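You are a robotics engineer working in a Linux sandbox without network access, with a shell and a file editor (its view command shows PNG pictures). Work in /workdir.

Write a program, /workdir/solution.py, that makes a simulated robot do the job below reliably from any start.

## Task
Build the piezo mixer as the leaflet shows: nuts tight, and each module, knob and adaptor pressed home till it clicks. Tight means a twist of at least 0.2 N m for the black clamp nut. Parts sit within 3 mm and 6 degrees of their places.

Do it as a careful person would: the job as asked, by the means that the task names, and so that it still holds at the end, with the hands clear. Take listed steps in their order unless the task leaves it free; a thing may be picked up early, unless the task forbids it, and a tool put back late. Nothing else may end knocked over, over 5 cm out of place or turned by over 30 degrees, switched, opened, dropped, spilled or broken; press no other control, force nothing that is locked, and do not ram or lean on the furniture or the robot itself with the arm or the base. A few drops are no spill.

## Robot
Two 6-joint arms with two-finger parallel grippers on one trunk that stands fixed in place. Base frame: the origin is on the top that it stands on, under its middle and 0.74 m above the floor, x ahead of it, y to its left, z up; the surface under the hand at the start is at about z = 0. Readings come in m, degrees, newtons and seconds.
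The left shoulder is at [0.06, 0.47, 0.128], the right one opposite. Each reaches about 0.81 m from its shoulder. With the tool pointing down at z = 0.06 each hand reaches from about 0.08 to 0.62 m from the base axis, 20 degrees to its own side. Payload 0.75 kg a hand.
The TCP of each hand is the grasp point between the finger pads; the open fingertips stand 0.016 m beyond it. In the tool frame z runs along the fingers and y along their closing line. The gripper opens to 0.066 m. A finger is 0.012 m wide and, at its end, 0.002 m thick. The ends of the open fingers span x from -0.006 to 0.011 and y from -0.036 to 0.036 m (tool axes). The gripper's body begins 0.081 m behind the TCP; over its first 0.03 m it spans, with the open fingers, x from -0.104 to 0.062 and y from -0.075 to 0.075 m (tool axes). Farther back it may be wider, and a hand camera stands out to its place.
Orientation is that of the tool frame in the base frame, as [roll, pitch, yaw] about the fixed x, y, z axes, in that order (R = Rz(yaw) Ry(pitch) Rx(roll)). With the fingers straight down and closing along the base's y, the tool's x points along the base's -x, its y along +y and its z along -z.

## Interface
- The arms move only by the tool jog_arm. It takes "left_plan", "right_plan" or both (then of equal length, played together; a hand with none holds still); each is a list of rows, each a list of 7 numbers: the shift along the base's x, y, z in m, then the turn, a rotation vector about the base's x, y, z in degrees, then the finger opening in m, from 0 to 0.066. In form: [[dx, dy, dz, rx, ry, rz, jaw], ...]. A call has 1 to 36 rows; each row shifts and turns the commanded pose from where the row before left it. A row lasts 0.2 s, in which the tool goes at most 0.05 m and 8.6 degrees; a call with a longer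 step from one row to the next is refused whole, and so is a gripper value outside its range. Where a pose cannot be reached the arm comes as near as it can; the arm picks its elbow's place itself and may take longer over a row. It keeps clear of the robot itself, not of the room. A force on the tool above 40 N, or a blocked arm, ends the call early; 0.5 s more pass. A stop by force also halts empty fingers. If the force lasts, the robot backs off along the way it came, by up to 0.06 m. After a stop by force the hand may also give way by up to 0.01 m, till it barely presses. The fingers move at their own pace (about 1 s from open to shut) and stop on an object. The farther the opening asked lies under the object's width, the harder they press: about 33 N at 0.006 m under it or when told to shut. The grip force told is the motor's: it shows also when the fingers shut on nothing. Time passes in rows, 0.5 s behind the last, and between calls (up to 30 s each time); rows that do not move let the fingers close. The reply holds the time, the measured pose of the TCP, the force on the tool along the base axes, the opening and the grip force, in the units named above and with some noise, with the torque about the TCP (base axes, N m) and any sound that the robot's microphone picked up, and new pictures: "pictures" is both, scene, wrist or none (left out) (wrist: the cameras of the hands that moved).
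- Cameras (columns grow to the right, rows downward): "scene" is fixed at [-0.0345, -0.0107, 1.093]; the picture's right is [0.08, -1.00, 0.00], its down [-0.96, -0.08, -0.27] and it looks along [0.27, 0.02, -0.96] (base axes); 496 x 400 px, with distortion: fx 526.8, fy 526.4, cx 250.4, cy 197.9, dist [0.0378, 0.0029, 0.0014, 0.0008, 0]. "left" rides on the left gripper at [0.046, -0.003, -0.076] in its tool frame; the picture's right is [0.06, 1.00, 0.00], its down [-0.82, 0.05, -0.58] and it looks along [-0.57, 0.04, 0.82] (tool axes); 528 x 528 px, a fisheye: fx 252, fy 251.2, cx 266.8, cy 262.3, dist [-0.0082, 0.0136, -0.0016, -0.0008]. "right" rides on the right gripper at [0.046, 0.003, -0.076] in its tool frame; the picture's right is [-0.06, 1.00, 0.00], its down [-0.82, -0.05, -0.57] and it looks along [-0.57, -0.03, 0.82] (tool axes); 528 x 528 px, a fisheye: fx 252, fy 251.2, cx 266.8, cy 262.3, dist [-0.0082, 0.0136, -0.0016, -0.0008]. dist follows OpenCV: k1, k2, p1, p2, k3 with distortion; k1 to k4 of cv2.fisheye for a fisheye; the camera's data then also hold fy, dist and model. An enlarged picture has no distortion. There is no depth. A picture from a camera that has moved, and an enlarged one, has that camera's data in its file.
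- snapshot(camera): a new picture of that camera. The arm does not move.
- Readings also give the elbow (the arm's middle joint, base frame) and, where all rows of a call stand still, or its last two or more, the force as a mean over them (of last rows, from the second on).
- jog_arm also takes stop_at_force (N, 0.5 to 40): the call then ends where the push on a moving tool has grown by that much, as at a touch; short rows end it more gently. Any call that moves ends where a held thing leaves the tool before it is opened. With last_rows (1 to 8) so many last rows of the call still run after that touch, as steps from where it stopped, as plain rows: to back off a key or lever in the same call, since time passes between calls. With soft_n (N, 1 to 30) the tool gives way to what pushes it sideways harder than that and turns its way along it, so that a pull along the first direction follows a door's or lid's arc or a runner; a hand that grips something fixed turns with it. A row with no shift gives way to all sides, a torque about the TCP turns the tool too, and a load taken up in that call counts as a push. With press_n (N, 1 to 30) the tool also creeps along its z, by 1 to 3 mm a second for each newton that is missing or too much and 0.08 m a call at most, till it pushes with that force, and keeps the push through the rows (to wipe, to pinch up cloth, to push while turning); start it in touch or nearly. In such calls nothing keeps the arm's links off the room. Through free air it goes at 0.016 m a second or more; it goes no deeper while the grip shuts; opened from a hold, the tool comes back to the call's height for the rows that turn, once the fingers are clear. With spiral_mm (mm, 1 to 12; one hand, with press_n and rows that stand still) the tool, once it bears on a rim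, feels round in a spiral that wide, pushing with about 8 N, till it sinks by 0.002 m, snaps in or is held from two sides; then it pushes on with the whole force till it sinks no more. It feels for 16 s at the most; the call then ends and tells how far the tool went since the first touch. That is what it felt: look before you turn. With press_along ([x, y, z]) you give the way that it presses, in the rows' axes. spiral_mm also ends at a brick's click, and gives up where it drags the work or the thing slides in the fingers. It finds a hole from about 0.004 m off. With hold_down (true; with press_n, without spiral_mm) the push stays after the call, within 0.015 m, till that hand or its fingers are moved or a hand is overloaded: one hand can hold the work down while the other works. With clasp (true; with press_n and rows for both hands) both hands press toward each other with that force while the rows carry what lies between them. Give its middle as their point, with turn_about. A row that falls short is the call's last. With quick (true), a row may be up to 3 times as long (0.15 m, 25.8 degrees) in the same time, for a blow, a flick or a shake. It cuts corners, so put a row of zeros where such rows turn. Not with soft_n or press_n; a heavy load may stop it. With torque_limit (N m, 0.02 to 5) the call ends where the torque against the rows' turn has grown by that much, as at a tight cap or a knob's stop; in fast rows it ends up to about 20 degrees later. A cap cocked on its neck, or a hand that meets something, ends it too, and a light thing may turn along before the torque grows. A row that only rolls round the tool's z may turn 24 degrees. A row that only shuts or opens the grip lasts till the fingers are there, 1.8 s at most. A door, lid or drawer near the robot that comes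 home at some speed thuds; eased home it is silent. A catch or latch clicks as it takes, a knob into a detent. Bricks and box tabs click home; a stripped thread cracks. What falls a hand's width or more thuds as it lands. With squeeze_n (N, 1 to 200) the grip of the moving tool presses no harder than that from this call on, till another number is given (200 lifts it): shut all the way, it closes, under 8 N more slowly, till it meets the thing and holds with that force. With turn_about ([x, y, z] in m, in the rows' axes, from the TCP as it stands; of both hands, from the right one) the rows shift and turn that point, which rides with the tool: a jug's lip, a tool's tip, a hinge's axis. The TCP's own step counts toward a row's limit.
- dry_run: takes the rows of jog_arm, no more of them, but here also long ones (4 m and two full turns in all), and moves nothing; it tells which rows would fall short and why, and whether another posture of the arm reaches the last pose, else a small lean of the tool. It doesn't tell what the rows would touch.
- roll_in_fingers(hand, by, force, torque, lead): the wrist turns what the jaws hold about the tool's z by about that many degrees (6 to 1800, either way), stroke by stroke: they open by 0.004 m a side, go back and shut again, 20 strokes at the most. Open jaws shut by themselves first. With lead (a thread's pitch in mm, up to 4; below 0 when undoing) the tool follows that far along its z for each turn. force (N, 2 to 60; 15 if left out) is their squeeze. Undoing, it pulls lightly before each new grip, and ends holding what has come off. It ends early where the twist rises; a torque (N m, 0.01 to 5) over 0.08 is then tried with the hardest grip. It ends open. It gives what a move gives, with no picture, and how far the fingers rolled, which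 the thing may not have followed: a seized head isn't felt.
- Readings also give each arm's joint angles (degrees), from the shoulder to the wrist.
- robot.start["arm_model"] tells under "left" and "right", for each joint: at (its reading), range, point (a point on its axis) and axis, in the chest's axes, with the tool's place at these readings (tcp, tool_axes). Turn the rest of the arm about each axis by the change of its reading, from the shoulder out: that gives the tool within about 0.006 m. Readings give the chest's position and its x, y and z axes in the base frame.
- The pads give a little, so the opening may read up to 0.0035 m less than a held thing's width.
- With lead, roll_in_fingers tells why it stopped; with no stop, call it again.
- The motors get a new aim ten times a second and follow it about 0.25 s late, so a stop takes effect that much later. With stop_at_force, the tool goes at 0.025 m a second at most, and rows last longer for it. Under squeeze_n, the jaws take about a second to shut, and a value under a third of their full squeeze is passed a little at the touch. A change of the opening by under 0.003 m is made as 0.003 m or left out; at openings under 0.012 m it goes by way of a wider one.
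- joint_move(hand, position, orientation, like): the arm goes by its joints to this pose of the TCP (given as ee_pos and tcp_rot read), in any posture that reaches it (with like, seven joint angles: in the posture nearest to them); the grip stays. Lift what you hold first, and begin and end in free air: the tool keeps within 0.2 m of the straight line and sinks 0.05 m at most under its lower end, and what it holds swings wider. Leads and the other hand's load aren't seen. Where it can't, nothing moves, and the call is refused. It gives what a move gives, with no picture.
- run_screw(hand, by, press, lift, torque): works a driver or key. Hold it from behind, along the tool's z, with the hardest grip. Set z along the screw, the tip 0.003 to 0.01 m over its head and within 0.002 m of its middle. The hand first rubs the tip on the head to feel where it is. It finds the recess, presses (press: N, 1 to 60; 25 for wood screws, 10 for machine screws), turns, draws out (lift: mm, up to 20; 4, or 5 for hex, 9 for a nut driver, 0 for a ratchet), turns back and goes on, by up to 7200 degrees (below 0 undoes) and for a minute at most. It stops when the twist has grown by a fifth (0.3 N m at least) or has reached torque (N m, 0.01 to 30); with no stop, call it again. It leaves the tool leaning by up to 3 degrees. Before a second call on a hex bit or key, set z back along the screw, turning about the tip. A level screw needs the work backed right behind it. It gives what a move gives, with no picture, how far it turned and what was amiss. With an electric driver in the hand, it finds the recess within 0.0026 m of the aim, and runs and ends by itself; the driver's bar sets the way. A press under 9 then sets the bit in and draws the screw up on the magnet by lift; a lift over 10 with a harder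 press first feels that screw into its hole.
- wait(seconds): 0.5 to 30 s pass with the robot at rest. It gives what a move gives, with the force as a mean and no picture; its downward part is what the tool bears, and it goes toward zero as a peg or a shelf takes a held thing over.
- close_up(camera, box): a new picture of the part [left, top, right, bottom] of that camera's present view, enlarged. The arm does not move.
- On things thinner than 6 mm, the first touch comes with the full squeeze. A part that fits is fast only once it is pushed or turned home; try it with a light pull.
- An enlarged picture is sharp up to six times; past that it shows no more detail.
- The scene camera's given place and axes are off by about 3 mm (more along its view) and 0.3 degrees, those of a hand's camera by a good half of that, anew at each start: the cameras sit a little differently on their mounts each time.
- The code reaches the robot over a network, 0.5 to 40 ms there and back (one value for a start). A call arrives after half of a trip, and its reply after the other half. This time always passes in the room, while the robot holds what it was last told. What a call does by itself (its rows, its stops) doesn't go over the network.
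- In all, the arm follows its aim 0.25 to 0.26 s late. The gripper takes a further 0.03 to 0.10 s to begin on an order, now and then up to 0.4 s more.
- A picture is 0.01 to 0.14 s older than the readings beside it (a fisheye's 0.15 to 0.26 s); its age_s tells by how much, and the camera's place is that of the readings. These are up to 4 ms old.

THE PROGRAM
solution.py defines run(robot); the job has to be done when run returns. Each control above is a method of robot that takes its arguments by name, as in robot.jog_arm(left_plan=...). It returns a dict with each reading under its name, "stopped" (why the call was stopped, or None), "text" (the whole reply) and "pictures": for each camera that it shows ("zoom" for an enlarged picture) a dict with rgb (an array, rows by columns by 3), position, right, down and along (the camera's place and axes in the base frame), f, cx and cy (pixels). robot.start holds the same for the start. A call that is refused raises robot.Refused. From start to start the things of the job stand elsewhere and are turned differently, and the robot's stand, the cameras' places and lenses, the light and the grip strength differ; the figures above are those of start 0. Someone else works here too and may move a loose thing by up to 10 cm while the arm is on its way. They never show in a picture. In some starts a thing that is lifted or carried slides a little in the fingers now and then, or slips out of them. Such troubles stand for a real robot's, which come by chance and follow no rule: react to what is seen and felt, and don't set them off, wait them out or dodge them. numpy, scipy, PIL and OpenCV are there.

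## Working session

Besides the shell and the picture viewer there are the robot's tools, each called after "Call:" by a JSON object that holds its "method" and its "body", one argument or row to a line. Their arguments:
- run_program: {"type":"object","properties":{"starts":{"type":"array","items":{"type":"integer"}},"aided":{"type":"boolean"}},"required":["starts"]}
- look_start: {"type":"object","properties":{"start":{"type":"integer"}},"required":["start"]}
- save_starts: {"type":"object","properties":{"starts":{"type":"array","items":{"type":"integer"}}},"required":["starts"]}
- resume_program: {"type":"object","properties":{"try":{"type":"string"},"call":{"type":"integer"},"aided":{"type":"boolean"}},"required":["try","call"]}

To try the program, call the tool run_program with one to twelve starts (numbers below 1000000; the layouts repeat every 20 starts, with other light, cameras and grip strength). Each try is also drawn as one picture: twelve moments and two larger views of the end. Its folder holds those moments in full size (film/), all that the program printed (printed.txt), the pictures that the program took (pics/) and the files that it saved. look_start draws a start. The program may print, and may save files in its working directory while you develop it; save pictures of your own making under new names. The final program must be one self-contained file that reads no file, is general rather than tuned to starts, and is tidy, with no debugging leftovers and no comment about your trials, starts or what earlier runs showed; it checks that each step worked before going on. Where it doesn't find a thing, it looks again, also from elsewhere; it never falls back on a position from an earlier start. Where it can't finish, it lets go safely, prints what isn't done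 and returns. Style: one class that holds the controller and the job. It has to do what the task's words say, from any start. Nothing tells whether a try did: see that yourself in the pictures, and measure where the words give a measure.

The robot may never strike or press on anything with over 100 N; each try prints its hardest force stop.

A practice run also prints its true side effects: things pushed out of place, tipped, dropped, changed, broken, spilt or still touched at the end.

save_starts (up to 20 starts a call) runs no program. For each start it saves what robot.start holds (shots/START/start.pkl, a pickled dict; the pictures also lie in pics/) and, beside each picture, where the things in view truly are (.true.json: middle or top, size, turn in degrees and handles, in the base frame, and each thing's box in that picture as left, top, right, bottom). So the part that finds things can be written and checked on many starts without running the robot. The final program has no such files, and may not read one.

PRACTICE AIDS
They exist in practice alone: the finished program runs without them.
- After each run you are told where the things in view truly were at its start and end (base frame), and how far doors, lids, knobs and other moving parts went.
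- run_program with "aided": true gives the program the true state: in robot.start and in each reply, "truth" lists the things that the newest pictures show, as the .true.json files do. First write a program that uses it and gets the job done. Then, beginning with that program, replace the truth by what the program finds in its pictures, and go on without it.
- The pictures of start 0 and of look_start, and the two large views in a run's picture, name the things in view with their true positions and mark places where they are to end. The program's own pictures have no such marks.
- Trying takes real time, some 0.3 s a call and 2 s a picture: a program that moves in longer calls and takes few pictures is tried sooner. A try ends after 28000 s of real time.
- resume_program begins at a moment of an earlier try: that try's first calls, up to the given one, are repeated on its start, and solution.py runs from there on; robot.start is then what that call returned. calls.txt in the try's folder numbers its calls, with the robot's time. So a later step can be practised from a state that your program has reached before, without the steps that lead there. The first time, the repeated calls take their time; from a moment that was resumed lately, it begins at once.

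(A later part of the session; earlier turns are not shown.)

```bash
cd /workdir && cat src/job.py
```

```text
from see import *
#--
class Job(Seeing):

    # ------------------------------------------------------------ planning

    def seat_for(self, part):
        """The name of the empty seat that a part belongs in, if there is one."""
        seats = self.unfilled[part.kind.name]
        if part.kind.painted:
            return colour_of(part.tint) if colour_of(part.tint) in seats else None
        return min(seats, key=lambda name: np.linalg.norm((self.console @ seats[name] - part.pose)[:2, 3]), default=None)

    def needed(self, kind):
        return [part for part in self.parts if part.kind is kind and self.seat_for(part)]

    def entered(self, part):
        """Whether a part already sits in or on its seat."""
        miss = offset(self.console @ part.kind.seats[self.seat_for(part)], part.pose)
        return (np.hypot(*miss[:2]) < 3.5 and -4 < miss[2] < part.kind.entry - 2
                and angle_between(part.pose[:3, 2], Z) < 12)

    def spots(self):
        """Level places at which a part may be set down."""
        on_mat = [(x, y * side, 0) for side in (1, -1) for x, y in (
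            (-112, 125), (-112, 170), (-112, 225), (-50, 180), (-50, 250), (15, 190), (15, 260), (80, 200), (80, 270))]
        on_table = [(-215, y, -MAT_TOP) for y in (0, 50, -50, 110, -110, 180, -180)]
        return carry(self.mat, on_mat + on_table)

    def opening(self, arm, tool, width, things):
        """The room that the fingers have on their way to and from a grip, and the opening that leaves them most."""
        best = -np.inf, OPEN
        nears = tool, shifted(tool, 25 * Z), *(tool @ pose(-back * Z) for back in (12, 28, APPROACH))
        for spare in SPARES:
            if best[0] < spare / 2:
                best = max(best, (min(spare / 2, *(self.room(arm, near, things, width + spare) for near in nears)), width + spare))
        return best

    def plan(self, part):
        """The first move on the cheapest way of a part to its seat, by way of other resting places if need be.

        Costs are kept for each rest, spin of the part, arm and grip. They begin as a matter of reach;
        room is checked only for those that the cheapest way would use, until one way has passed.
        """
        kind, arms, things = part.kind, list(self.arms.values()), self.things(part)
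        if kind.round:
            part.pose = part.pose @ pose(turn=(heading(part.pose[2, :2]) - 90) * Z)
        holder = next((arm for arm in arms if arm.held is part), None)
        holds, widths = kind.holds, kind.widths
        if holder:
            holder.hold = inverse(part.pose) @ holder.pose
            holds, widths = np.array([holder.hold, *holds]), [part.width, *widths]
        seat = self.seat_for(part)
        rests = np.array([part.pose, self.console @ kind.seats[seat] if seat else part.pose,
                          *(shifted(rest, spot) for spot in self.spots() for rest in kind.rests)])
        tools = rests[:, None, None] @ kind.spins[:, None] @ holds
        cost = np.stack([strain(arm, tools) for arm in arms], axis=2)
        cost[1] += ((tilt_of(tools[1]) / (1 if kind is NUT else 8)) ** 2)[:, None]
        cost[2:] += np.where(rests[2:, 2, 2] > 0.9, 0, 5)[:, None, None, None]
        cramp = np.zeros(cost.shape)
        for grip, width in enumerate(widths):
            balls, rows = hand_balls(round(width + SPARES[0])), (kind.rests[:, None] @ kind.spins @ holds[grip])[..., 2, :]
            over_ground = (rows[..., :3] @ balls[:, :3].T + rows[..., 3:] - balls[:, 3]).min(axis=2)
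            cramp[2:, :, :, grip] = np.tile(cramp_of(over_ground), (len(self.spots()), 1))[..., None]
        cost += cramp
        checked = np.zeros(cost.shape, bool)
        if holder:
            cost[0] = np.inf
            cost[0, 0, int(holder is arms[1]), 0], checked[0] = 0, True
            cost[1, :, :, 0] += 0 if seat and part.misses < 2 else np.inf
        for _ in range(600):
            way = cheapest_way(cost.min(axis=1).reshape(len(rests), -1), 12)
            if not way:
                return None
            total, ends = way
            ends = [(rest, cost[rest, :, hold // len(holds), hold % len(holds)].argmin(), *divmod(hold, len(holds)))
                    for rest, hold in ends]
            end = next((end for end in ends if not checked[end]), None)
            if end is None:
                (_, spin, side, grip), (rest, last_spin, _, _) = ends[:2]
                return SimpleNamespace(cost=total, arm=arms[side], hold=kind.spins[spin] @ holds[grip], width=widths[grip],
                                       goal=rests[rest] @ kind.spins[last_spin], seat=seat if rest == 1 else None)
            rest, spin, side, grip = end
            checked[end] = True
            outline = carry(rests[rest], kind.rough.edges[:, :3])
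            if rest > 1 and clearance(np.column_stack([outline, np.zeros(len(outline))]),
                                      [thing for thing in things if thing[0] is not MAT]) < 14:
                cost[rest] = np.inf
                continue
            room, _ = self.opening(arms[side], tools[rest, spin, grip], widths[grip], things)
            cost[end] += max(cramp_of(room) - cramp[end] - 0.2, 0)
        return None

    # ------------------------------------------------------------ handling

    def choose(self, kind):
        """The part of a kind that is easiest to fit next, and its first move."""
        if not self.needed(kind):
            self.hunt(kind)
        moves = [(move, part) for part in self.needed(kind) for move in [self.plan(part)] if move]
        if not moves:
            for part in self.needed(kind):
                self.lose(part, part.pose[:3, 3])
            raise Setback(f"no hand can get at a {kind.name}")
        return min(moves, key=lambda item: item[0].cost)

    def take(self, kind):
        """Grip a part; it is lifted unless it already sits at its seat."""
        move, part = self.choose(kind)
        arm = move.arm
        self.log('move', None, move, part)
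        self.set_jaw(arm, self.opening(arm, part.pose @ move.hold, move.width, self.things(part))[1])
        self.travel(arm, part.pose @ move.hold @ pose(-APPROACH * Z))
        views = self.details(arm, kind, part.pose)
        fit = self.refine(views, kind.shape, part.pose, [4, 4, 2, 4, 4, 5], 5, part)
        fit = self.refine(views, kind.shape, fit.pose, [1, 1, 0.7, 0.7, 0.7, 1], 1, part)
        self.log('near', views[-1], fit, part)
        if fit.share < 0.55:
            self.lose(part, part.pose[:3, 3])
            raise Setback(f"the {kind.name} is not where it had been")
        part.pose = fit.pose
        self.note_colour(part, views[-1], part.pose)
        tool = part.pose @ move.hold
        self.settle(arm, tool @ pose(-18 * Z), 0.8, 4)
        self.glide(arm, tool, 3)
        self.log('at', None, offset(tool, arm.pose), arm)
        self.set_jaw(arm, 0)
        self.log('shut', None, offset(tool, arm.pose), arm)
        if not -4 < arm.gap - move.width < 2:
            raise Setback(f"the fingers did not close on the {kind.name}")
        grasped = inverse(arm.pose) @ part.pose
        off_centre = carry(grasped, carry(move.hold, (2.5, 0, 11)))[1]
        arm.held, arm.hold, part.width = part, inverse(shifted(grasped, -off_centre * Y)), move.width
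        part.misses = 0
        if not self.entered(part):
            self.glide(arm, shifted(arm.pose, LIFT * Z), 5)
            self.check_hold(arm)
        return arm

    def release(self, arm):
        """Open the fingers and draw them back."""
        part, arm.held = arm.held, None
        part.pose = arm.pose @ inverse(arm.hold)
        self.set_jaw(arm, self.opening(arm, arm.pose, part.width, self.things(part))[1])
        self.glide(arm, arm.pose @ pose(-APPROACH * Z), 6)

    def press(self, arm, force, rows=8, **options):
        reply = self.send(arm, [arm.aim] * rows, press_n=force, press_along=[0, 0, -1], **options)
        self.log('press', None, reply, arm, force)
        return reply

    def deliver(self, arm):
        """Take the held part to its seat, or to a place from where it can be gripped better."""
        part, kind = arm.held, arm.held.kind
        part.pose = arm.pose @ inverse(arm.hold)
        if self.seat_for(part) and self.entered(part):
            return self.send_home(arm, self.seat_for(part))
        move = self.plan(part)
        if not move:
            raise Setback(f"there is no place for the {kind.name}")
        self.log('move', None, move, part)
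        self.travel(arm, shifted(move.goal, LIFT * Z) @ arm.hold)
        if self.check_hold(arm):
            return None
        if not move.seat:
            self.settle(arm, shifted(move.goal, 10 * Z) @ arm.hold, 2, 2)
            self.lower(arm, 22)
            self.log('down', None, offset(move.goal, arm.pose @ inverse(arm.hold)), arm)
            self.bear(arm, np.zeros(3))
            return self.release(arm)
        self.check_console(arm, kind.seats[move.seat])
        self.enter(arm, move)
        return self.send_home(arm, move.seat)

    def enter(self, arm, move):
        """Lower the held part into the mouth of its seat."""
        part, kind = arm.held, arm.held.kind
        seat = kind.seats[move.seat]
        spin = min(kind.spins, key=lambda spin: np.abs(offset(self.console @ seat @ spin, move.goal)[3:]).sum())
        over = lambda height: self.console @ seat @ pose(height * Z) @ spin @ arm.hold
        height = lambda: offset(self.console @ seat, arm.pose @ inverse(arm.hold))[2]
        self.settle(arm, over(kind.entry + 7), 1, 2)
        self.check_hold(arm)
        self.check_console(arm, seat)
        self.settle(arm, over(kind.entry + 3.5), 0.35, 8)
        self.log('over', None, offset(over(kind.entry + 3.5), arm.pose), arm)
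        self.glide(arm, over(kind.entry - 5.5), 1.5)
        self.log('in', None, offset(over(kind.entry - 5.5), arm.pose), arm)
        if height() > kind.entry - 2.5:
            self.press(arm, 9, spiral_mm=3)
        if height() > kind.entry - 2.5:
            part.misses += 1
            self.glide(arm, over(LIFT), 5)
            raise Setback(f"the {kind.name} did not go in")
        if height() > 12:
            self.glide(arm, shifted(intended(arm), (11 - height()) * Z), 2)
            self.log('deep', None, offset(over(11), arm.pose), arm)

    def tighten(self, arm):
        """Run a nut down its stud; tells whether it came tight."""
        self.lower(arm, 12)
        for _ in range(5):
            reply = self.call("roll_in_fingers", hand=arm.side, by=1800, lead=1, force=15, torque=0.35)
            rebase(arm)
            self.log('roll', None, reply["text"].split("\n")[-6:], offset(self.console @ NUT.seats["left"], arm.pose @ inverse(arm.hold)), arm)
            if reply["stopped"]:
                return True
        return False

    def send_home(self, arm, name):
        """Press, lay or screw the held part home, let go of it and see whether it sits right."""
        part, kind = arm.held, arm.held.kind
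        seat = kind.seats[name]
        if kind is NUT:
            part.fast = self.tighten(arm)
        elif kind is BAR:
            part.fast = self.lower(arm, 20)
            self.bear(arm, np.zeros(3))
        else:
            self.push(arm, kind.push)
            part.fast = self.clicked
        self.log('home', None, offset(self.console @ seat, arm.pose @ inverse(arm.hold)), arm)
        self.release(arm)
        self.check_console(arm, seat)
        views = self.details(arm, kind, part.pose)
        fit = max((self.refine(views, kind.shape, self.console @ seat @ pose(height * Z), [0.4, 0.4, 3, 1, 1, 1], 1.5, part)
                   for height in (-4, 0, 4, 8)), key=lambda fit: fit.score)
        miss = offset(self.console @ seat, fit.pose)
        self.log('seated', views[-1], fit, part, miss)
        self.built = joined(self.built, kind.rough, seat[:3, 3])
        self.lose(part, part.pose[:3, 3])
        del self.unfilled[kind.name][name]

    def recover(self):
        """Get a hand that has met trouble back into free air."""
        for arm in self.arms.values():
            if not arm.parked and not arm.held:
                self.set_jaw(arm, max(arm.jaw, arm.gap + SPARES[1]))
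                if self.room(arm, arm.pose, self.things()) < 25:
                    self.glide(arm, arm.pose @ pose(-APPROACH * Z), 6)

    def step(self, kind):
        """Fit all parts of one kind."""
        for _ in range(8 * len(kind.seats) + 6):
            if not self.unfilled[kind.name]:
                return
            try:
                self.deliver(next((arm for arm in self.arms.values() if arm.held), None) or self.take(kind))
            except Setback as setback:
                print(f"Trying again: {setback}.")
                self.recover()
        raise Setback(f"the {kind.name} would not go on")

    def run(self):
        try:
            self.survey()
            for kind in STEPS:
                self.step(kind)
        except Setback as setback:
            print(f"Giving up: {setback}.")
        for arm in self.arms.values():
            self.park(arm)
```

```bash
cd /workdir && cat src/ctl.py
```

```text
from parts import *
#--
class Setback(Exception):
    """A step did not work out; the job goes on from what is then seen."""


class Control:
    def __init__(self, robot):
        self.robot = robot
        self.arms = {side: arm_of(robot.start, side) for side in ("left", "right")}
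        self.console = self.mat = self.leaflet = self.rack = None
        self.built = CONSOLE   # the console with all that has been fitted to it
        self.parts = []        # the loose parts that have been found
        self.unfilled = {kind.name: dict(kind.seats) for kind in STEPS}
        self.clicked = False
        self.last_seen = np.zeros(3)
        self.examined = []

    # ------------------------------------------------------------ what stands where

    def things(self, but=None):
        """Shape and pose of all that is known to stand on the table."""
        fixtures = [(self.built, self.console), (RACK, self.rack), (MAT, self.mat), (WALLS, self.mat),
                    (LEAFLET, self.leaflet), (POLE, pose()),
                    *((ARM_BASE, pose(arm.shoulder * (1, 1, 0))) for arm in self.arms.values())]
        loose = [(part.kind.shape, part.pose) for part in self.parts if part is not but]
        return [(solid, frame) for solid, frame in fixtures + loose if frame is not None]

    def room(self, arm, tool, things, jaw=None):
        """How much room the hand, its load and the forearm have at a pose."""
        hand = hand_balls(round(jaw or (arm.gap if arm.held else arm.jaw)))
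        _, elbow, wrist, _ = links(arm, joints(arm, tool))
        balls = [np.column_stack([carry(tool, hand[:, :3]), hand[:, 3]]),
                 np.column_stack([np.linspace(wrist[:3, 3], elbow[:3, 3], 8), [50] * 7 + [105]])]
        if arm.held and not jaw:
            points = carry(tool @ inverse(arm.hold), arm.held.kind.rough.edges[:, :3])
            balls.append(np.column_stack([points, np.zeros(len(points))]))
        balls = np.vstack(balls)
        return clearance(balls, things, min(30, (balls[:, 2] - balls[:, 3]).min()))

    # ------------------------------------------------------------ moving

    def call(self, control, **arguments):
        reply = getattr(self.robot, control)(**arguments)
        for side, arm in self.arms.items():
            if side + "_ee_pos" in reply:
                arm.read = read_pose(reply, side)
                arm.pose = true_pose(arm, arm.read, arm.error)
                arm.gap = 1000 * reply[side + "_finger_gap"]
                arm.force = np.array(reply[side + "_force"])
        self.clicked |= "snap" in reply["text"] or "click" in reply["text"]
        return reply

    def send(self, arm, aims, **options):
        """Run the commanded pose through a list of poses."""
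        aims = [aim for start, end in zip([arm.aim, *aims], aims) for aim in between(start, end, 48, 8.3)]
        for first in range(0, len(aims), 36):
            rows = []
            for aim in aims[first:first + 36]:
                turn = turn_of(aim @ inverse(arm.aim))
                rows.append([*((aim[:3, 3] - arm.aim[:3, 3]) / 1000).tolist(), *turn.tolist(), arm.jaw / 1000])
                arm.aim = aim
            reply = self.call("jog_arm", **{arm.side + "_plan": rows}, **options)
            trouble = reply["stopped"] or "out of reach" in reply["text"] and "out of reach"
            if trouble or "is now the measured one" in reply["text"]:
                rebase(arm)
            if arm.held and (arm.gap < arm.held.width - 5 or "left the tool" in str(trouble)):
                part, arm.held = arm.held, None
                self.lose(part, arm.pose[:3, 3])
                raise Setback(f"the {part.kind.name} slipped out of the {arm.side} hand")
            if trouble and "spiral_mm" not in options:
                raise Setback(f"the {arm.side} hand stopped: {trouble}")
        return reply

    def follow(self, arm, path):
        """Lead the joints along a path. Where one turns back, its friction is taken up first."""
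        aims = []
        for q in np.array(path) - arm.error[:6]:
            before, arm.way = arm.way, np.clip(arm.way + (q - arm.meant) / FINEST, -1, 1)
            if np.abs(arm.way - before)[1:3].max() > 1:
                aims.append(command(arm))
            arm.meant = q
            aims.append(command(arm))
        self.send(arm, aims + aims[-1:])

    def learn(self, arm, gain):
        arm.bias = arm.bias + gain * shortfall(arm.read, links(arm, arm.meant)[3])

    def glide(self, arm, goal, pace=12.0):
        """Move straight to a pose."""
        self.follow(arm, [joints(arm, step) for step in between(intended(arm), goal, pace, 5)])

    def settle(self, arm, goal, within, tries=6):
        """Come down on a pose, each time with the same run-up, until the hand rests close enough to it."""
        q = joints(arm, goal)
        for attempt in range(tries):
            if attempt:
                self.learn(arm, max(1 / attempt, 0.5))
            self.follow(arm, [joints(arm, step) for step in between(intended(arm), links(arm, q + RUN_UP)[3], 10, 5)]
                        + [q + RUN_UP * share for share in (1, 0.8, 0.6, 0.4, 0.2, 0)])
            miss = shortfall(arm.pose, goal)
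            self.log('settle', None, attempt, miss)
            if np.hypot(*miss[:2]) < within * (1 + 0.1 * attempt) and abs(miss[2]) < 1.2 and np.abs(miss[3:]).max() < 0.7:
                return

    def lower(self, arm, depth, pace=3.0):
        """Sink by up to some depth, a step at a time; tells whether something has stopped the hand."""
        start, force = intended(arm), arm.force[2]
        head_start = (arm.pose - start)[2, 3]
        for step in between(start, shifted(start, -depth * Z), pace, 5):
            self.glide(arm, step, 1.6)
            lag = (arm.pose - step)[2, 3] - head_start
            self.log('lower', None, round(lag, 1), arm)
            if lag > 4.5 or arm.force[2] - force > 5:
                return True
        return False

    def bear(self, arm, effort):
        """Exert a force from the height that the hand is at; the softness of the joints meters it."""
        here = shifted(intended(arm), (arm.pose - intended(arm))[2, 3] * Z)
        arm.meant, arm.way = joints(arm, here) - arm.error[:6], np.array([0, 1, 1, 0, -1, 0])
        aim = command(arm, leverage(arm, joints(arm, here), here[:3, 3] - 15 * Z) @ effort / STIFFNESS)
        self.send(arm, [*between(arm.aim, aim, 4, 0.7), aim])

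    def push(self, arm, most):
        """Push straight down, harder and harder, until it clicks or the force is at its most; then ease off."""
        effort, self.clicked = -4 * Z, False
        while effort[2] > -most - 15 and arm.force[2] < most and not self.clicked:
            effort += np.r_[0.4 * arm.force[:2], -min(4, most + 1 - arm.force[2])]
            self.bear(arm, effort)
            self.log('push', None, effort, arm)
        if self.clicked:
            self.bear(arm, effort)
            self.log('push', None, effort, arm)
        self.bear(arm, effort + np.r_[0.4 * arm.force[:2], max(arm.force[2] - 3, 0)])
        self.log('eased', None, effort, arm)

    def route(self, arm, goal):
        """A joint path to a pose that keeps clear of everything, rising and drawing in as far as it has to."""
        if slack(arm, goal) < -2:
            raise Setback(f"the {arm.side} hand cannot reach that far")
        things = self.things(arm.held)
        ends = [arm.pose, goal]
        tight = [min(self.room(arm, end, things) - 3, 20) for end in ends]
        best = -6, None
        for rise, draw in ((0, 0), (40, 0), (40, 25), (90, 0), (90, 50), (10, 60), (60, 120), (140, 100), (10, 150),
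                           (100, 220), (200, 200)):
            bends = [shifted(end, rise * Z - unit((end[:3, 3] - arm.shoulder) * (1, 1, 0))
                             * np.clip(np.hypot(*(end[:2, 3] - arm.shoulder[:2])) - 260, 0, draw)) for end in ends]
            if best[0] >= 0 or rise and min(slack(arm, bend) for bend in bends) < -3:
                continue
            stops = [joints(arm, stop) for stop in (ends[0], *bends, ends[1])]
            path = np.vstack([np.linspace(a, b, 1 + int(np.ceil(np.abs(b - a) @ STRIDE)))[1:]
                              for a, b in zip(stops, stops[1:])])
            spare = 0
            for tool in (links(arm, q)[3] for q in path):
                if spare > best[0]:
                    room = self.room(arm, tool, things)
                    wanted = min(20, *(least + 0.15 * np.linalg.norm((tool - end)[:3, 3]) for least, end in zip(tight, ends)))
                    spare = min(spare, room - wanted if room > min(*tight, 4) else -np.inf)
            if spare > best[0]:
                best = spare, path
        if best[1] is None:
            raise Setback(f"the {arm.side} hand has no free way")
        return best[1]

    def travel(self, arm, goal):
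        """Take a hand through free air to a pose, after parking the other one."""
        for other in self.arms.values():
            if other is not arm and not other.parked:
                self.park(other)
        arm.parked = False
        self.follow(arm, self.route(arm, goal))
        self.log('travel', None, shortfall(arm.pose, goal))
        self.learn(arm, 0.6)

    def park(self, arm):
        self.follow(arm, self.route(arm, hand_pose(arm.shoulder + (220, -60 * arm.sign, 110), -15 * arm.sign)))
        arm.parked = True

    def set_jaw(self, arm, opening, **options):
        arm.jaw = float(np.clip(opening, 0, OPEN))
        return self.send(arm, [arm.aim], **options)

    # ------------------------------------------------------------ pictures

    def picture(self, arm, points=None, margin=1.15):
        """A picture from a hand's camera: all of it, or enlarged around some points."""
        if points is None:
            view = view_of(self.call("snapshot", camera=arm.side)["pictures"][arm.side])
        else:
            size = arm.lens.size
            pixels = project(arm.lens, carry(inverse(arm.pose @ arm.mount), points))
            low, high = np.clip([pixels.min(axis=0), pixels.max(axis=0)], 0, size)
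            half = size / 2 * np.clip((margin * (high - low) / size).max(), 1 / 6, 0.6)
            middle = np.clip((low + high) / 2, half, size - half)
            box = np.round(np.r_[middle - half, middle + half]).astype(int).tolist()
            view = view_of(self.call("close_up", camera=arm.side, box=box)["pictures"]["zoom"])
        view.given = view.pose
        view.pose = true_camera(arm, arm.read, view.given, arm.error)
        view.others = [(finger_shape(arm.gap), arm.pose)]
        return view

    def view_from_above(self, arm, target, away, yaw=0.0, lean=0.0, ahead=0.0):
        """Bring a hand's camera over a point, tipping the hand as far as reach and room require.

        ahead is the angle by which the point lies off the fingers' direction, toward the picture's middle.
        """
        across = np.cross(unit((target - arm.shoulder) * (1, 1, 0)), Z)
        for tip, nearer in sorted(itertools.product((0, 6, 12, 18, 24, 32, -10, -20), (1, 0.85)),
                                  key=lambda way: abs(way[0]) - 100 * way[1]):
            tool = pose(turn=tip * across) @ hand_pose((0, 0, 0), yaw, lean)
            sight = (tool @ pose(turn=-ahead * Y))[:3, 2]
            tool = shifted(tool, target - away * nearer * sight - (tool @ arm.mount)[:3, 3])
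            if slack(arm, tool) > 4 and self.room(arm, tool, self.things(arm.held)) > 20:
                self.travel(arm, tool)
                return True
        return False

    def search(self, view, solid, guesses, reach, spread, others=(), keep=6):
        """Slide a shape over a picture from each guess, by up to reach mm, and fit it at the best places."""
        back = inverse(view.pose)
        others = [*view.others, *others]
        pixels = reach * view.focal[0] / np.linalg.norm((back @ guesses[0])[:3, 3])
        shrink = max(1, round(pixels / 16))
        found = [(score, view.pose @ frame, guess) for guess in guesses for score, frame in slide_edges(
            view, solid, back @ guess, [(s, back @ f) for s, f in others], pixels, shrink)]
        found.sort(key=lambda item: -item[0])
        reaches = np.geomspace(2 + 3 * shrink, 2, 7)
        fits = [fit_edges([(view, others)], solid, level(view, frame, guess), spread, reaches, guess)
                for _, frame, guess in found[:keep]]
        return max(fits, key=lambda fit: fit.score, default=NO_FIT)

    def solve_arms(self):
        """The joint offsets and the console's pose that explain best where the cameras saw the console."""
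        arms = list(self.arms.values())
        sigma = np.r_[np.tile([1, 1, 1, 3, 2, 3, 1.7, 1.7, 1.7, 0.2, 0.2, 0.2], 2), 50, 50, 0.3, 0.05, 0.05, 10]
        guess = pose((*self.console[:2, 3], CONSOLE_TOP), heading(self.console[:3, 0]) * Z)

        def residuals(x):
            console = guess @ pose(x[24:27], x[27:])
            misses = [offset(true_camera(arm, read, read, x[12 * i:12 * i + 12]), console @ tool)
                      / np.repeat([0.4, 0.13], 3) for i, arm in enumerate(arms) for read, tool in arm.fixes]
            return np.concatenate([x / sigma, *(miss / (1 + miss @ miss / 40) ** 0.25 for miss in misses)])

        x = least_squares(residuals, np.r_[arms[0].error, arms[1].error, np.zeros(6)], x_scale=sigma, max_nfev=10).x
        self.console = guess @ pose(x[24:27], x[27:])
        for i, arm in enumerate(arms):
            arm.error = x[12 * i:12 * i + 12]
            arm.pose = true_pose(arm, arm.read, arm.error)

    def find_console(self, arm):
        """Look for the console all over the middle of the table."""
        for x, y in ((320, 50), (260, 120), (380, 120)):
            self.view_from_above(arm, np.array([x, y * arm.sign, CONSOLE_TOP]), 290, -15 * arm.sign)
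            guesses = [pose((x + dx, dy, CONSOLE_TOP), yaw * Z)
                       for dx in (0, -70, 70) for dy in (0, -80, 80) for yaw in range(-30, 31, 5)]
            fit = self.search(self.picture(arm), ROUGH_CONSOLE, guesses, 45, [60, 60, 15, 5, 5, 6], keep=10)
            if fit.share > 0.7:
                return fit.pose
        raise Setback("the console is not to be seen")

    def calibrate(self, arm):
        """Learn where a hand truly is by looking at the console from several sides."""
        self.console = self.find_console(arm)
        for yaw, lean, y, away in ((0, 10, 40, 240), (-110, -10, 40, 190), (-20, 28, 70, 180), (80, 10, 50, 180),
                                   (130, 22, 70, 180), (-30, -18, 0, 180), (-70, 15, 80, 170), (30, 0, 90, 170)):
            target = carry(self.console, (-10, y * arm.sign, 0))
            if len(arm.fixes) >= 6 or not self.view_from_above(arm, target, away, yaw * arm.sign, lean):
                continue
            view = self.picture(arm, target + [(x, y, 0) for x in (-65, 70) for y in (-80, 80)], 1.0)
            fit = self.search(view, self.built, [self.console @ pose(turn=turn * Z) for turn in (0, -2, 2)], 16,
                              [20] * 3 + [8] * 3)
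            self.log('cal', view, fit)
            if fit.share > 0.7:
                arm.fixes.append((arm.read, inverse(fit.pose) @ view.pose @ inverse(view.given) @ arm.read))
                self.solve_arms()
                self.mat = self.console @ pose((-10, 0, MAT_TOP - CONSOLE_TOP))
                self.leaflet = self.mat @ pose((172, 0, -MAT_TOP), 25 * Y)
        if len(arm.fixes) < 4:
            raise Setback(f"the {arm.side} camera did not see the console well enough")

    def log(self, *a): pass
```

```bash
cd /workdir && cat src/see.py && cat src/parts.py
```

```text
from ctl import *
#--
class Seeing(Control):

    # ------------------------------------------------------------ finding the parts

    def ground(self, start, direction):
        """Where a ray first meets the table or something fixed on it."""
        fixed = [(self.built, self.console), (MAT, self.mat)]
        hits = [cast(solid, carry(inverse(frame), start), direction[None] @ frame[:3, :3]).min()
                for solid, frame in fixed]
        return start + direction * min(*hits, start[2] / max(-direction[2], 1e-3))

    def in_the_way(self, view, at, but=None):
        """The things around a point that may hide what lies there."""
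        return view.others + [(solid, frame) for solid, frame in self.things(but) if solid is not MAT
                              and distance(solid, carry(inverse(frame), [at]))[0] < 90]

    def identify(self, view, at, kind, reach):
        """The best fit of a part of some kind, however it lies, near a point."""
        others = self.in_the_way(view, at)
        floors = {round(self.ground(at + (dx, dy, 100), -Z)[2]) for dx in (-6, 6) for dy in (-6, 6)}
        lies = [shifted(lie, (*at[:2], floor)) for floor in {min(floors), max(floors)} for lie in kind.lies]
        rough = self.search(view, kind.rough, lies, reach, [60, 60, 4, 12, 12, 12], others, 8)
        if not rough.share:
            return rough
        start = knob_way_up(view, rough.pose) if kind is KNOB else rough.pose
        return fit_edges([(view, others)], kind.shape, start, [5, 5, 3, 8, 8, 8], (4, 3, 2, 2))

    def note_colour(self, part, view, frame):
        if part.kind.painted:
            others = self.in_the_way(view, frame[:3, 3], part)
            tint = tint_of(painted_pixels(view, part.kind.shape, frame, part.kind.painted, others))
            part.tint = np.maximum(part.tint, tint)

    def add_part(self, kind, fit):
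        """Enter a part that was seen, unless a better find takes up its place."""
        middle = carry(fit.pose, [kind.shape.middle])
        rivals = [part for part in self.parts if distance(part.kind.shape, carry(inverse(part.pose), middle))[0] < 2
                  or distance(kind.shape, carry(inverse(fit.pose) @ part.pose, [part.kind.shape.middle]))[0] < 2]
        part = SimpleNamespace(kind=kind, pose=fit.pose, score=fit.score, tint=np.zeros(4), misses=0, width=0)
        if all(rival.score < fit.score for rival in rivals):
            self.parts = [other for other in self.parts if not any(other is rival for rival in rivals)] + [part]
        return part

    def lose(self, part, near):
        self.parts = [other for other in self.parts if other is not part]
        self.last_seen = near

    def looks_at(self, at, radius):
        """Close pictures of a place from one side after another, by a hand that is free."""
        free = [arm for arm in self.arms.values() if not arm.held]
        arm = min(free, key=lambda arm: np.linalg.norm(at - arm.shoulder) + 80 * arm.parked)
        self.set_jaw(arm, OPEN)
        for turn in (40, -40, -120, 120, 0, 180):
            if self.view_from_above(arm, at, 190, wrapped(heading(at - arm.shoulder) + turn), ahead=18):
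                yield self.picture(arm, at + radius * np.array([X, -X, Y, -Y]), 1.0)

    def examine(self, at, kinds):
        """Find out what lies near a point. A part counts if its shape fits the pictures from two sides."""
        looks = self.looks_at(at + 10 * Z, 10 + 1.3 * max(kind.shape.radius for kind in kinds))
        views, finds = [], []
        for view in itertools.islice(looks, 2):
            views.append(view)
            fits = [(kind, self.identify(view, at, kind, 6 + 0.75 * kind.shape.radius)) for kind in kinds]
            self.log('look', view, max(fits, key=lambda f: f[1].score)[1], fits, at)
            finds += [(kind, fit) for kind, fit in fits if fit.share > 0.52]
            if not finds:
                return
        verdicts = []
        for kind, fit in finds:
            fits = [fit]
            for view in views + views[::-1][1:]:
                fits.append(self.refine([view], kind.shape, fits[-1].pose, [2, 2, 2, 4, 4, 4], 3))
            shares, score = [fit.share for fit in fits[-2:]], fits[-2].score + fits[-1].score
            self.log('both', None, kind.name, np.round(shares, 2), [round(fit.score) for fit in fits[-2:]], fits[-1].pose[:3, 3], round(fits[-1].pose[2, 2], 2))
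            if len(views) == 2 and min(shares) > 0.55 and np.mean(shares) > 0.66 and score > 3.5 * kind.shape.radius:
                verdicts.append((score, kind, fits[-2:]))
        if verdicts:
            score, kind, fits = max(verdicts, key=lambda verdict: verdict[0])
            part = self.add_part(kind, SimpleNamespace(pose=max(fits, key=lambda fit: fit.score).pose, score=score))
            for view, fit in zip(views, fits[::-1]):
                self.note_colour(part, view, fit.pose)
                self.log('found', view, fit, part)

    def scan(self, view, kinds, on_console=False):
        """Examine everything in a picture from above that is not accounted for."""
        skip = (MAT, LEAFLET, self.built) if on_console else (MAT, LEAFLET)
        unknown = lambda: free_mask(view, [thing for thing in self.things() if not any(thing[0] is s for s in skip)], 10)
        free = free_mask(view, view.others, 2) * free_mask(view, [(LEAFLET, self.leaflet)], 15)
        corners = corner_map(view, free * unknown(), 5)
        for _ in range(40):
            row, column = np.unravel_index(corners.argmax(), corners.shape)
            if corners[row, column] < 0.13:
                break
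            cv2.circle(corners, (int(column), int(row)), 10, 0, -1)
            ray = view.pose[:3, :3] @ rays(view, (column, row))[0]
            at = self.ground(view.pose[:3, 3], ray)
            if (-90 < at[0] < 680 and abs(at[1]) < 550 and angle_between(ray, -Z) < 42
                    and all(np.linalg.norm(at - other) > 14 for other in self.examined)):
                self.examined.append(at)
                self.examine(at, kinds)
                corners *= unknown()

    def survey_middle(self, arm):
        """Find the bar and the rack with its adaptors, which are laid out around the console."""
        for x, solid in ((124, BAR.shape), (-125, RACK)):
            guess = self.console @ pose((x, 0, -17.5 if x > 0 else -7.5))
            self.view_from_above(arm, guess[:3, 3], 250, ahead=10)
            view = self.picture(arm, carry(guess, solid.edges[:, :3]), 1.2)
            fit = self.search(view, solid, [guess @ pose(turn=yaw * Z) for yaw in (0, -3, 3, -6, 6)], 25,
                              [30, 30, 1, 0.5, 0.5, 4], [(self.built, self.console)])
            self.log('middle', view, fit)
            if solid is RACK:
                self.rack = fit.pose if fit.share > 0.5 else guess
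                for y in RACK_HOLES:
                    self.add_part(ADAPTOR, SimpleNamespace(pose=self.rack @ pose(y * Y), score=0))
            elif fit.share > 0.6:
                self.add_part(BAR, fit)

    def stations(self, wide):
        """The places over which the cameras are held to search the table, and by which hand."""
        far = self.mat[0, 3] + 150
        rows = [(x, 280) for x in np.linspace(far, 80, 3)]
        if wide:
            rows = [(x, y) for x in np.linspace(40, far + 60, 4) for y in (110, 400)]
        return [(arm, np.array([x, y * arm.sign, 10])) for arm in self.arms.values() for x, y in rows]

    def survey(self):
        views = []
        for arm in self.arms.values():
            self.calibrate(arm)
            views += [self.picture(arm) for other, place in self.stations(False)
                      if other is arm and self.view_from_above(arm, place, 330)]
        self.survey_middle(arm)
        fit = fit_edges([(view, view.others) for view in views], LEAFLET, self.leaflet, [12, 15, 1, 0.3, 3, 2],
                        np.geomspace(22, 2, 9))
        self.leaflet = fit.pose
        for view in views: self.log('leaflet', view, fit)
        for view in views[::-1]:
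            self.scan(view, (MODULE, KNOB, NUT))

    def hunt(self, kind):
        """Search until a part of some kind that is still needed turns up, beginning where one was last seen."""
        near = self.last_seen * (1, 1, 0) + 10 * Z
        nearest = min(self.arms.values(), key=lambda arm: np.linalg.norm(arm.shoulder - near))
        by_distance = lambda places: sorted(places, key=lambda place: np.linalg.norm(place[1] - near))
        self.examined = []
        for arm, place in [(nearest, near), *by_distance(self.stations(False)), *by_distance(self.stations(True))]:
            if self.view_from_above(arm, place, 300):
                view = self.picture(arm)
                for on_console in (False, True)[:1 + (np.linalg.norm(place - self.console[:3, 3]) < 220)]:
                    self.scan(view, (kind,), on_console)
                    if self.needed(kind):
                        return
        raise Setback(f"no {kind.name} is to be found")

    # ------------------------------------------------------------ looking closely

    def details(self, arm, kind, frame, margin=1.3):
        """Enlarged pictures of a part; of a long one, its ends and its middle."""
        points = carry(frame, kind.rough.edges[:, :3])
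        if kind is not BAR:
            return [self.picture(arm, points, margin)]
        pieces = [points[np.abs(kind.rough.edges[:, 1] - y) < 30] for y in (-100, 0, 100)]
        camera = inverse(arm.pose @ arm.mount)
        return [self.picture(arm, piece, margin) for piece in pieces
                if in_picture(arm.lens, project(arm.lens, carry(camera, piece)), 12).mean() > 0.3]

    def refine(self, views, solid, start, spread, reach, but=None, axes=np.eye(4)):
        """Fit a shape near a pose. Bevels give false fits along the line of sight, so it is tried at three depths."""
        sights = [(view, self.in_the_way(view, start[:3, 3], but)) for view in views]
        ray = carry(start, solid.middle) - views[-1].pose[:3, 3]
        pixels = reach * views[-1].focal[0] / np.linalg.norm(ray)
        fit = fit_edges(sights, solid, start, spread, np.geomspace(max(pixels, 4), 2.5, 6), start, axes)
        return max([fit] + [fit_edges(sights, solid, shifted(fit.pose, depth * unit(ray)), spread, (5, 4, 3, 2.5), start, axes)
                            for depth in (-2, 2)], key=lambda fit: fit.score)

    def fit_held(self, views, part, tool):
        """Fit a held part where it was in the fingers, or where it may have slid or swung between their pads."""
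        still = self.refine(views, part.kind.shape, part.pose, [1, 0.5, 1, 0.4, 1, 0.4], 1.5, part, tool)
        pads, down = tool @ pose(10 * Z), unit(tool[2, :3] * (-1, 0, -1))
        starts = [pads @ pose(slide * down, swing * Y) @ inverse(pads) @ part.pose
                  for slide, swing in ((0, 0), (3, 0), (6, 0), (9, 0), (3, 8), (3, -8))]
        moved = max((self.refine(views, part.kind.shape, start, [4, 0.5, 4, 0.5, 8, 0.5], 2.5, part, tool)
                     for start in starts), key=lambda fit: fit.score)
        self.log('held', views[-1], moved if moved.score > 1.15 * still.score else still, part, still, moved)
        return moved if moved.score > 1.15 * still.score else still

    def check_hold(self, arm):
        """Learn how a held part sits in the fingers; tells whether it has slid."""
        part = arm.held
        part.pose = arm.pose @ inverse(arm.hold)
        views = self.details(arm, part.kind, part.pose, 1.25)
        fit = self.fit_held(views, part, arm.pose)
        if fit.share < 0.5:
            part.misses += 1
            return True
        change = offset(part.pose, fit.pose)
        part.pose, arm.hold = fit.pose, inverse(fit.pose) @ arm.pose
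        self.note_colour(part, views[-1], part.pose)
        return np.abs(change).max() > 3

    def check_console(self, arm, seat):
        """Learn where the console stands as this hand sees it from here."""
        at = carry(self.console, seat[:3, 3] * (1, 1, 0))
        view = self.picture(arm, at + [(x, y, 0) for x in (-50, 50) for y in (-50, 50)], 1.0)
        others = view.others + [(part.kind.shape, part.pose) for part in self.parts]
        local = joined(shape(1, rings=[(0, 0, 0.1, -1)]), self.built, -seat[:3, 3])
        fit = fit_edges([(view, others)], local, self.console @ seat, [3, 3, 1.5, 0.3, 0.3, 1])
        self.log('console', view, fit, local, others)
        if fit.share < 0.6:
            self.console = self.find_console(arm)
            raise Setback("the console was not where it had been")
        self.console = fit.pose @ inverse(seat)
from arm import *
#--
# ---------------------------------------------------------------- the kit
# x points away from the robot. The console's, the rack's and the bar's origins lie on their tops,
# a module's under its plate, a knob's and a nut's at the bottom, an adaptor's at the foot of its body.

COLOURS = ("red", "yellow", "green", "blue", "white")
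SLOTS = (72, 36, 0, -36, -72)
JACKS = [(-54, y) for y in SLOTS[:4]]
STUDS = [(56, 106), (56, -106)]
RACK_HOLES = (66, 22, -22, -66)


def console_shape(step):
    return shape(
        step, boxes=[(-75, 75, -122, 122, -35, 0)],
        rods=[(*jack, 7.5, 0, 2) for jack in JACKS]
        + [(*stud, *rod) for stud in STUDS for rod in ((7, 0, 3.3), (3, 3.3, 31))],
        frames=[frame for y in SLOTS for frame in ((-12.6, 52.6, y - 12.6, y + 12.6, 0),
                                                   (-34, -27, y - 13, y + 13, 0.3))],
        rings=[(*jack, 4.7, 2) for jack in JACKS] + [(*stud, 2, 32.5) for stud in STUDS])


def module_shape(step):
    return shape(step, boxes=[(-32, 32, -12, 12, -24.4, 0), (-42, 43, -17, 17, 0, 2.5), (-1.8, 21.8, -6, 6, 2.5, 18)],
                 rods=[(-25, 0, 5, 2.5, 4.3), (-25, 0, 3, 4.3, 13.9)], frames=[(-30, 30, -10, 10, -26.4)],
                 rings=[(-25, 0, 2, 14.9)])


def knob_shape(step):
    return shape(step, rods=[(0, 0, 9.5, 0, 16.6), (0, 0, 8.3, 17.8, 17.85)], rings=[(0, 0, 9.5, 10.4), (0, 0, 3.1, 0)])


def nut_shape(step):
    return shape(step, rods=[(0, 0, 12.65, 3.5, 14), (0, 0, 7, 0, 3.5)], rings=[(0, 0, 3.5, 14)])


def bar_shape(step):
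    return shape(step, boxes=[(-7, 7, -118, 118, -12, 0)], rings=[(0, y, 4, 0) for _, y in STUDS])


def adaptor_shape(step):
    return shape(step, rods=[(0, 0, 3.17, -25, 0), (0, 0, 6.9, 0, 25.7), (0, 0, 4.1, 25.7, 34)], rings=[(0, 0, 1.7, 34)])


def rack_shape(step):
    return shape(step, boxes=[(-12, 12, -82, 82, -28, 0)])


def finger_shape(gap):
    """Both fingers in the tool's frame, as stairs of boxes."""
    boxes = []
    for low, high in ((8, 16), (-2, 8), (-14, -2), (-30, -14), (-48, -30), (-75, -48)):
        back = 16 - (low + high) / 2
        wide, thick = 5.5 + 0.3 * back, min(2 + 0.33 * back, 21)
        boxes += [(2 - wide, 2 + wide, *sorted((side * gap / 2, side * (gap / 2 + thick))), low, high)
                  for side in (-1, 1)]
    return shape(12, boxes=boxes)


@functools.lru_cache
def hand_balls(gap):
    """The hand's surface as balls in the tool's frame; they swell with the distance from the fingertips."""
    corners = lambda x0, x1, y0, y1, z: [(x, y, z) for x in (x0, x1) for y in (y0, y1)]
    slices = []
    for back in (0, 3, 6, 9, 13, 17, 22, 28, 35, 43, 52, 62, 74, 88):
        wide, thick = 5.3 + 0.3 * back, min(2 + 0.33 * back, 21)
        slices += [(2.5 - wide, 2.5 + wide, side * gap / 2, side * (gap / 2 + thick), 16 - back) for side in (-1, 1)]
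    for *sides, z0, z1 in ((-32, 32, -75, 75, -110, -75), (32, 62, -22, 22, -115, -70),
                           (-106, -32, -25, 25, -140, -92), (-45, 45, -45, 45, -240, -110)):
        slices += [(*sides, z) for z in np.linspace(z0, z1, 2 + (z1 - z0) // 25)]
    points = np.vstack([np.vstack([corners(*s), frame_points(*s, 3.5 + (16 - s[4]) / 9)[:, :3]]) for s in slices])
    return np.column_stack([points, np.clip(0.07 * (6 - points[:, 2]), 0, 10)])


MAT_TOP, CONSOLE_TOP = 9.0, 44.5
CONSOLE, ROUGH_CONSOLE = console_shape(2), console_shape(6)
RACK = rack_shape(3)
MAT = shape(10, boxes=[(-160, 160, -340, 340, -MAT_TOP, 0)])
LEAFLET = shape(8, boxes=[(0, 3, -210, 210, 0, 297)])
WALLS = shape(200, boxes=[(370, 600, -900, 900, 0, 900), (305, 600, -900, 900, 330, 440),  # from the mat; with the sill
                          (-900, 600, -900, -640, 0, 900)])
POLE = shape(50, rods=[(0, 0, 50, 0, 90), (0, 0, 25, 90, 800)])
ARM_BASE = shape(50, rods=[(0, 0, 100, 0, 20), (0, 0, 70, 20, 130)])


HUES = unit(np.array([(1, -0.05), (0.1, -1), (-0.9, -0.43), (-0.62, 0.78)]))  # as log(R / G) and log(B / G)
PALEST = np.array([0.2, 0.2, 0.2, 0.33])                                      # below these a part is white


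def tint_of(colours):
    """How strongly some pixels show red, yellow, green and blue; glare may have bleached most of them."""
    if len(colours) < 30:
        return np.zeros(4)
    chroma = np.log((colours[:, [0, 2]] + 8) / (colours[:, [1]] + 8))
    return np.percentile(chroma @ HUES.T - np.abs(chroma @ (HUES[:, ::-1] * (1, -1)).T), 75, axis=0)


def colour_of(tint):
    return COLOURS[np.argmax(np.r_[tint - PALEST, 0])]


def knob_way_up(view, frame):
    """A knob's pose, turned over if the end that faces the camera calls for it: only the bottom has a hole."""
    local = inverse(view.pose) @ frame
    facing = -unit(carry(local, (0, 0, 9))) @ local[:3, 2]
    light = [np.median(sample(view.soft, project(view, carry(local, ring_points(0, 0, r, 17.85 * (facing > 0), 1)[:, :3])))
                       .sum(axis=1)) for r in (1.5, 5.5)]
    if abs(facing) > 0.35 and (light[0] < 0.85 * light[1]) == (facing > 0):
        return frame @ pose(17.85 * Z, 180 * X)
    return frame


def resting(solid, turn):
    """The pose of a shape that lies on the origin, turned by a rotation vector."""
    frame = pose(turn=turn)
    return shifted(frame, -carry(frame, solid.middle) * (1, 1, 0) - carry(frame, solid.edges[:, :3])[:, 2].min() * Z)


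def grips(at, yaws, leans, depth, width):
    """Poses of the TCP in a part's frame, with the fingertips a depth beyond a point and the width they meet."""
    return [(hand_pose(at, yaw, sign * lean) @ pose((-2.5, 0, depth - 16)), width)
            for yaw in yaws for lean in leans for sign in ((1, -1) if lean else (1,))]


def kind_of(name, make, step, symmetry, tilts, rests, holds, seats, entry, push, painted=()):
    """All that is known of one kind of part.

    symmetry: turning it by this angle about its z changes nothing. tilts: how it may be found lying.
    rests: how it may be set down. entry: its height over the seat when it first meets the console.
    push: the force that takes it home. painted: the pieces of its shape that show its colour.
    """
    solid = make(step)

    def lying(tilts, step):
        yaws = lambda tilt: range(0, 360 if tilt % 180 else max(symmetry, step), step)
        return [pose(turn=yaw * Z) @ resting(solid, tilt * X) for tilt in tilts for yaw in yaws(tilt)]

    widths, holds = [width for _, width in holds], np.array([hold for hold, _ in holds])
    rests, spins = np.array(lying(rests, 30)), np.array([pose(turn=spin * Z) for spin in range(0, 360, symmetry)])
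    return SimpleNamespace(
        name=name, shape=solid, rough=make(3 * step), round=symmetry < 20, painted=painted,
        spins=spins,
        lies=lying(tilts, 20 if solid.radius < 30 else 10 if solid.radius < 80 else 4), rests=rests,
        holds=holds, widths=widths,
        seats={label: pose(at) for label, at in seats.items()}, entry=entry, push=push)


MODULE = kind_of(
    "module", module_shape, 1.5, 360, (0, 78, -78), (0, 78, -78),
    grips((10, 0, 11.5), (0, 180), (0, 10, 20), 6.5, 12)
    + grips((10, 0, 11.5), (90, -90), (0, 15, 33, 39, 45, 58, 72), 5.5, 23.6)
    + [(pose((10, 0, -4.2), side * 90 * X) @ hold, width)
       for side in (1, -1) for hold, width in grips((0, 0, 0), (0, 180), (0, 15, 30), 4, 44.4)],
    {colour: (20, y, 0) for colour, y in zip(COLOURS, SLOTS)}, 26.4, 33, painted=(1, 2))
BAR = kind_of(
    "locking bar", bar_shape, 2, 180, (0,), (0,),
    [hold for y in (0, 18, -18) for hold in grips((0, y, -4), (90,), (0, 10, 20, 30), 4, 14)],
    {"only": (56, 0, 15)}, 29.5, 4)
NUT = kind_of(
    "clamp nut", nut_shape, 0.8, 15, (0, 30), (0,),
    grips((-2, 0, 10), (0,), (0, 15, 30, 45), 4.5, 25.6),
    {side: (*stud, 15) for side, stud in zip(("left", "right"), STUDS)}, 17.5, 5)
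KNOB = kind_of(
    "knob", knob_shape, 0.7, 15, (0, 90, 180), (0, 90),
    grips((0, 0, 10), (0,), (0, 10, 20, 40, 45, 50, 70, 90, 135, 160), 4.5, 19),
    {colour: (-5, y, 4.3) for colour, y in zip(COLOURS, SLOTS)}, 10.6, 33, painted=(0, 1))
ADAPTOR = kind_of(
    "adaptor", adaptor_shape, 0.8, 15, (90,), (90,),
    grips((0, 0, 17), (0,), (0, 10, 20, 40, 45, 50, 90), 4, 13.8),
    {f"IN {n + 1}": (*jack, 2) for n, jack in enumerate(JACKS)}, 26, 33)
STEPS = (MODULE, BAR, NUT, KNOB, ADAPTOR)
```

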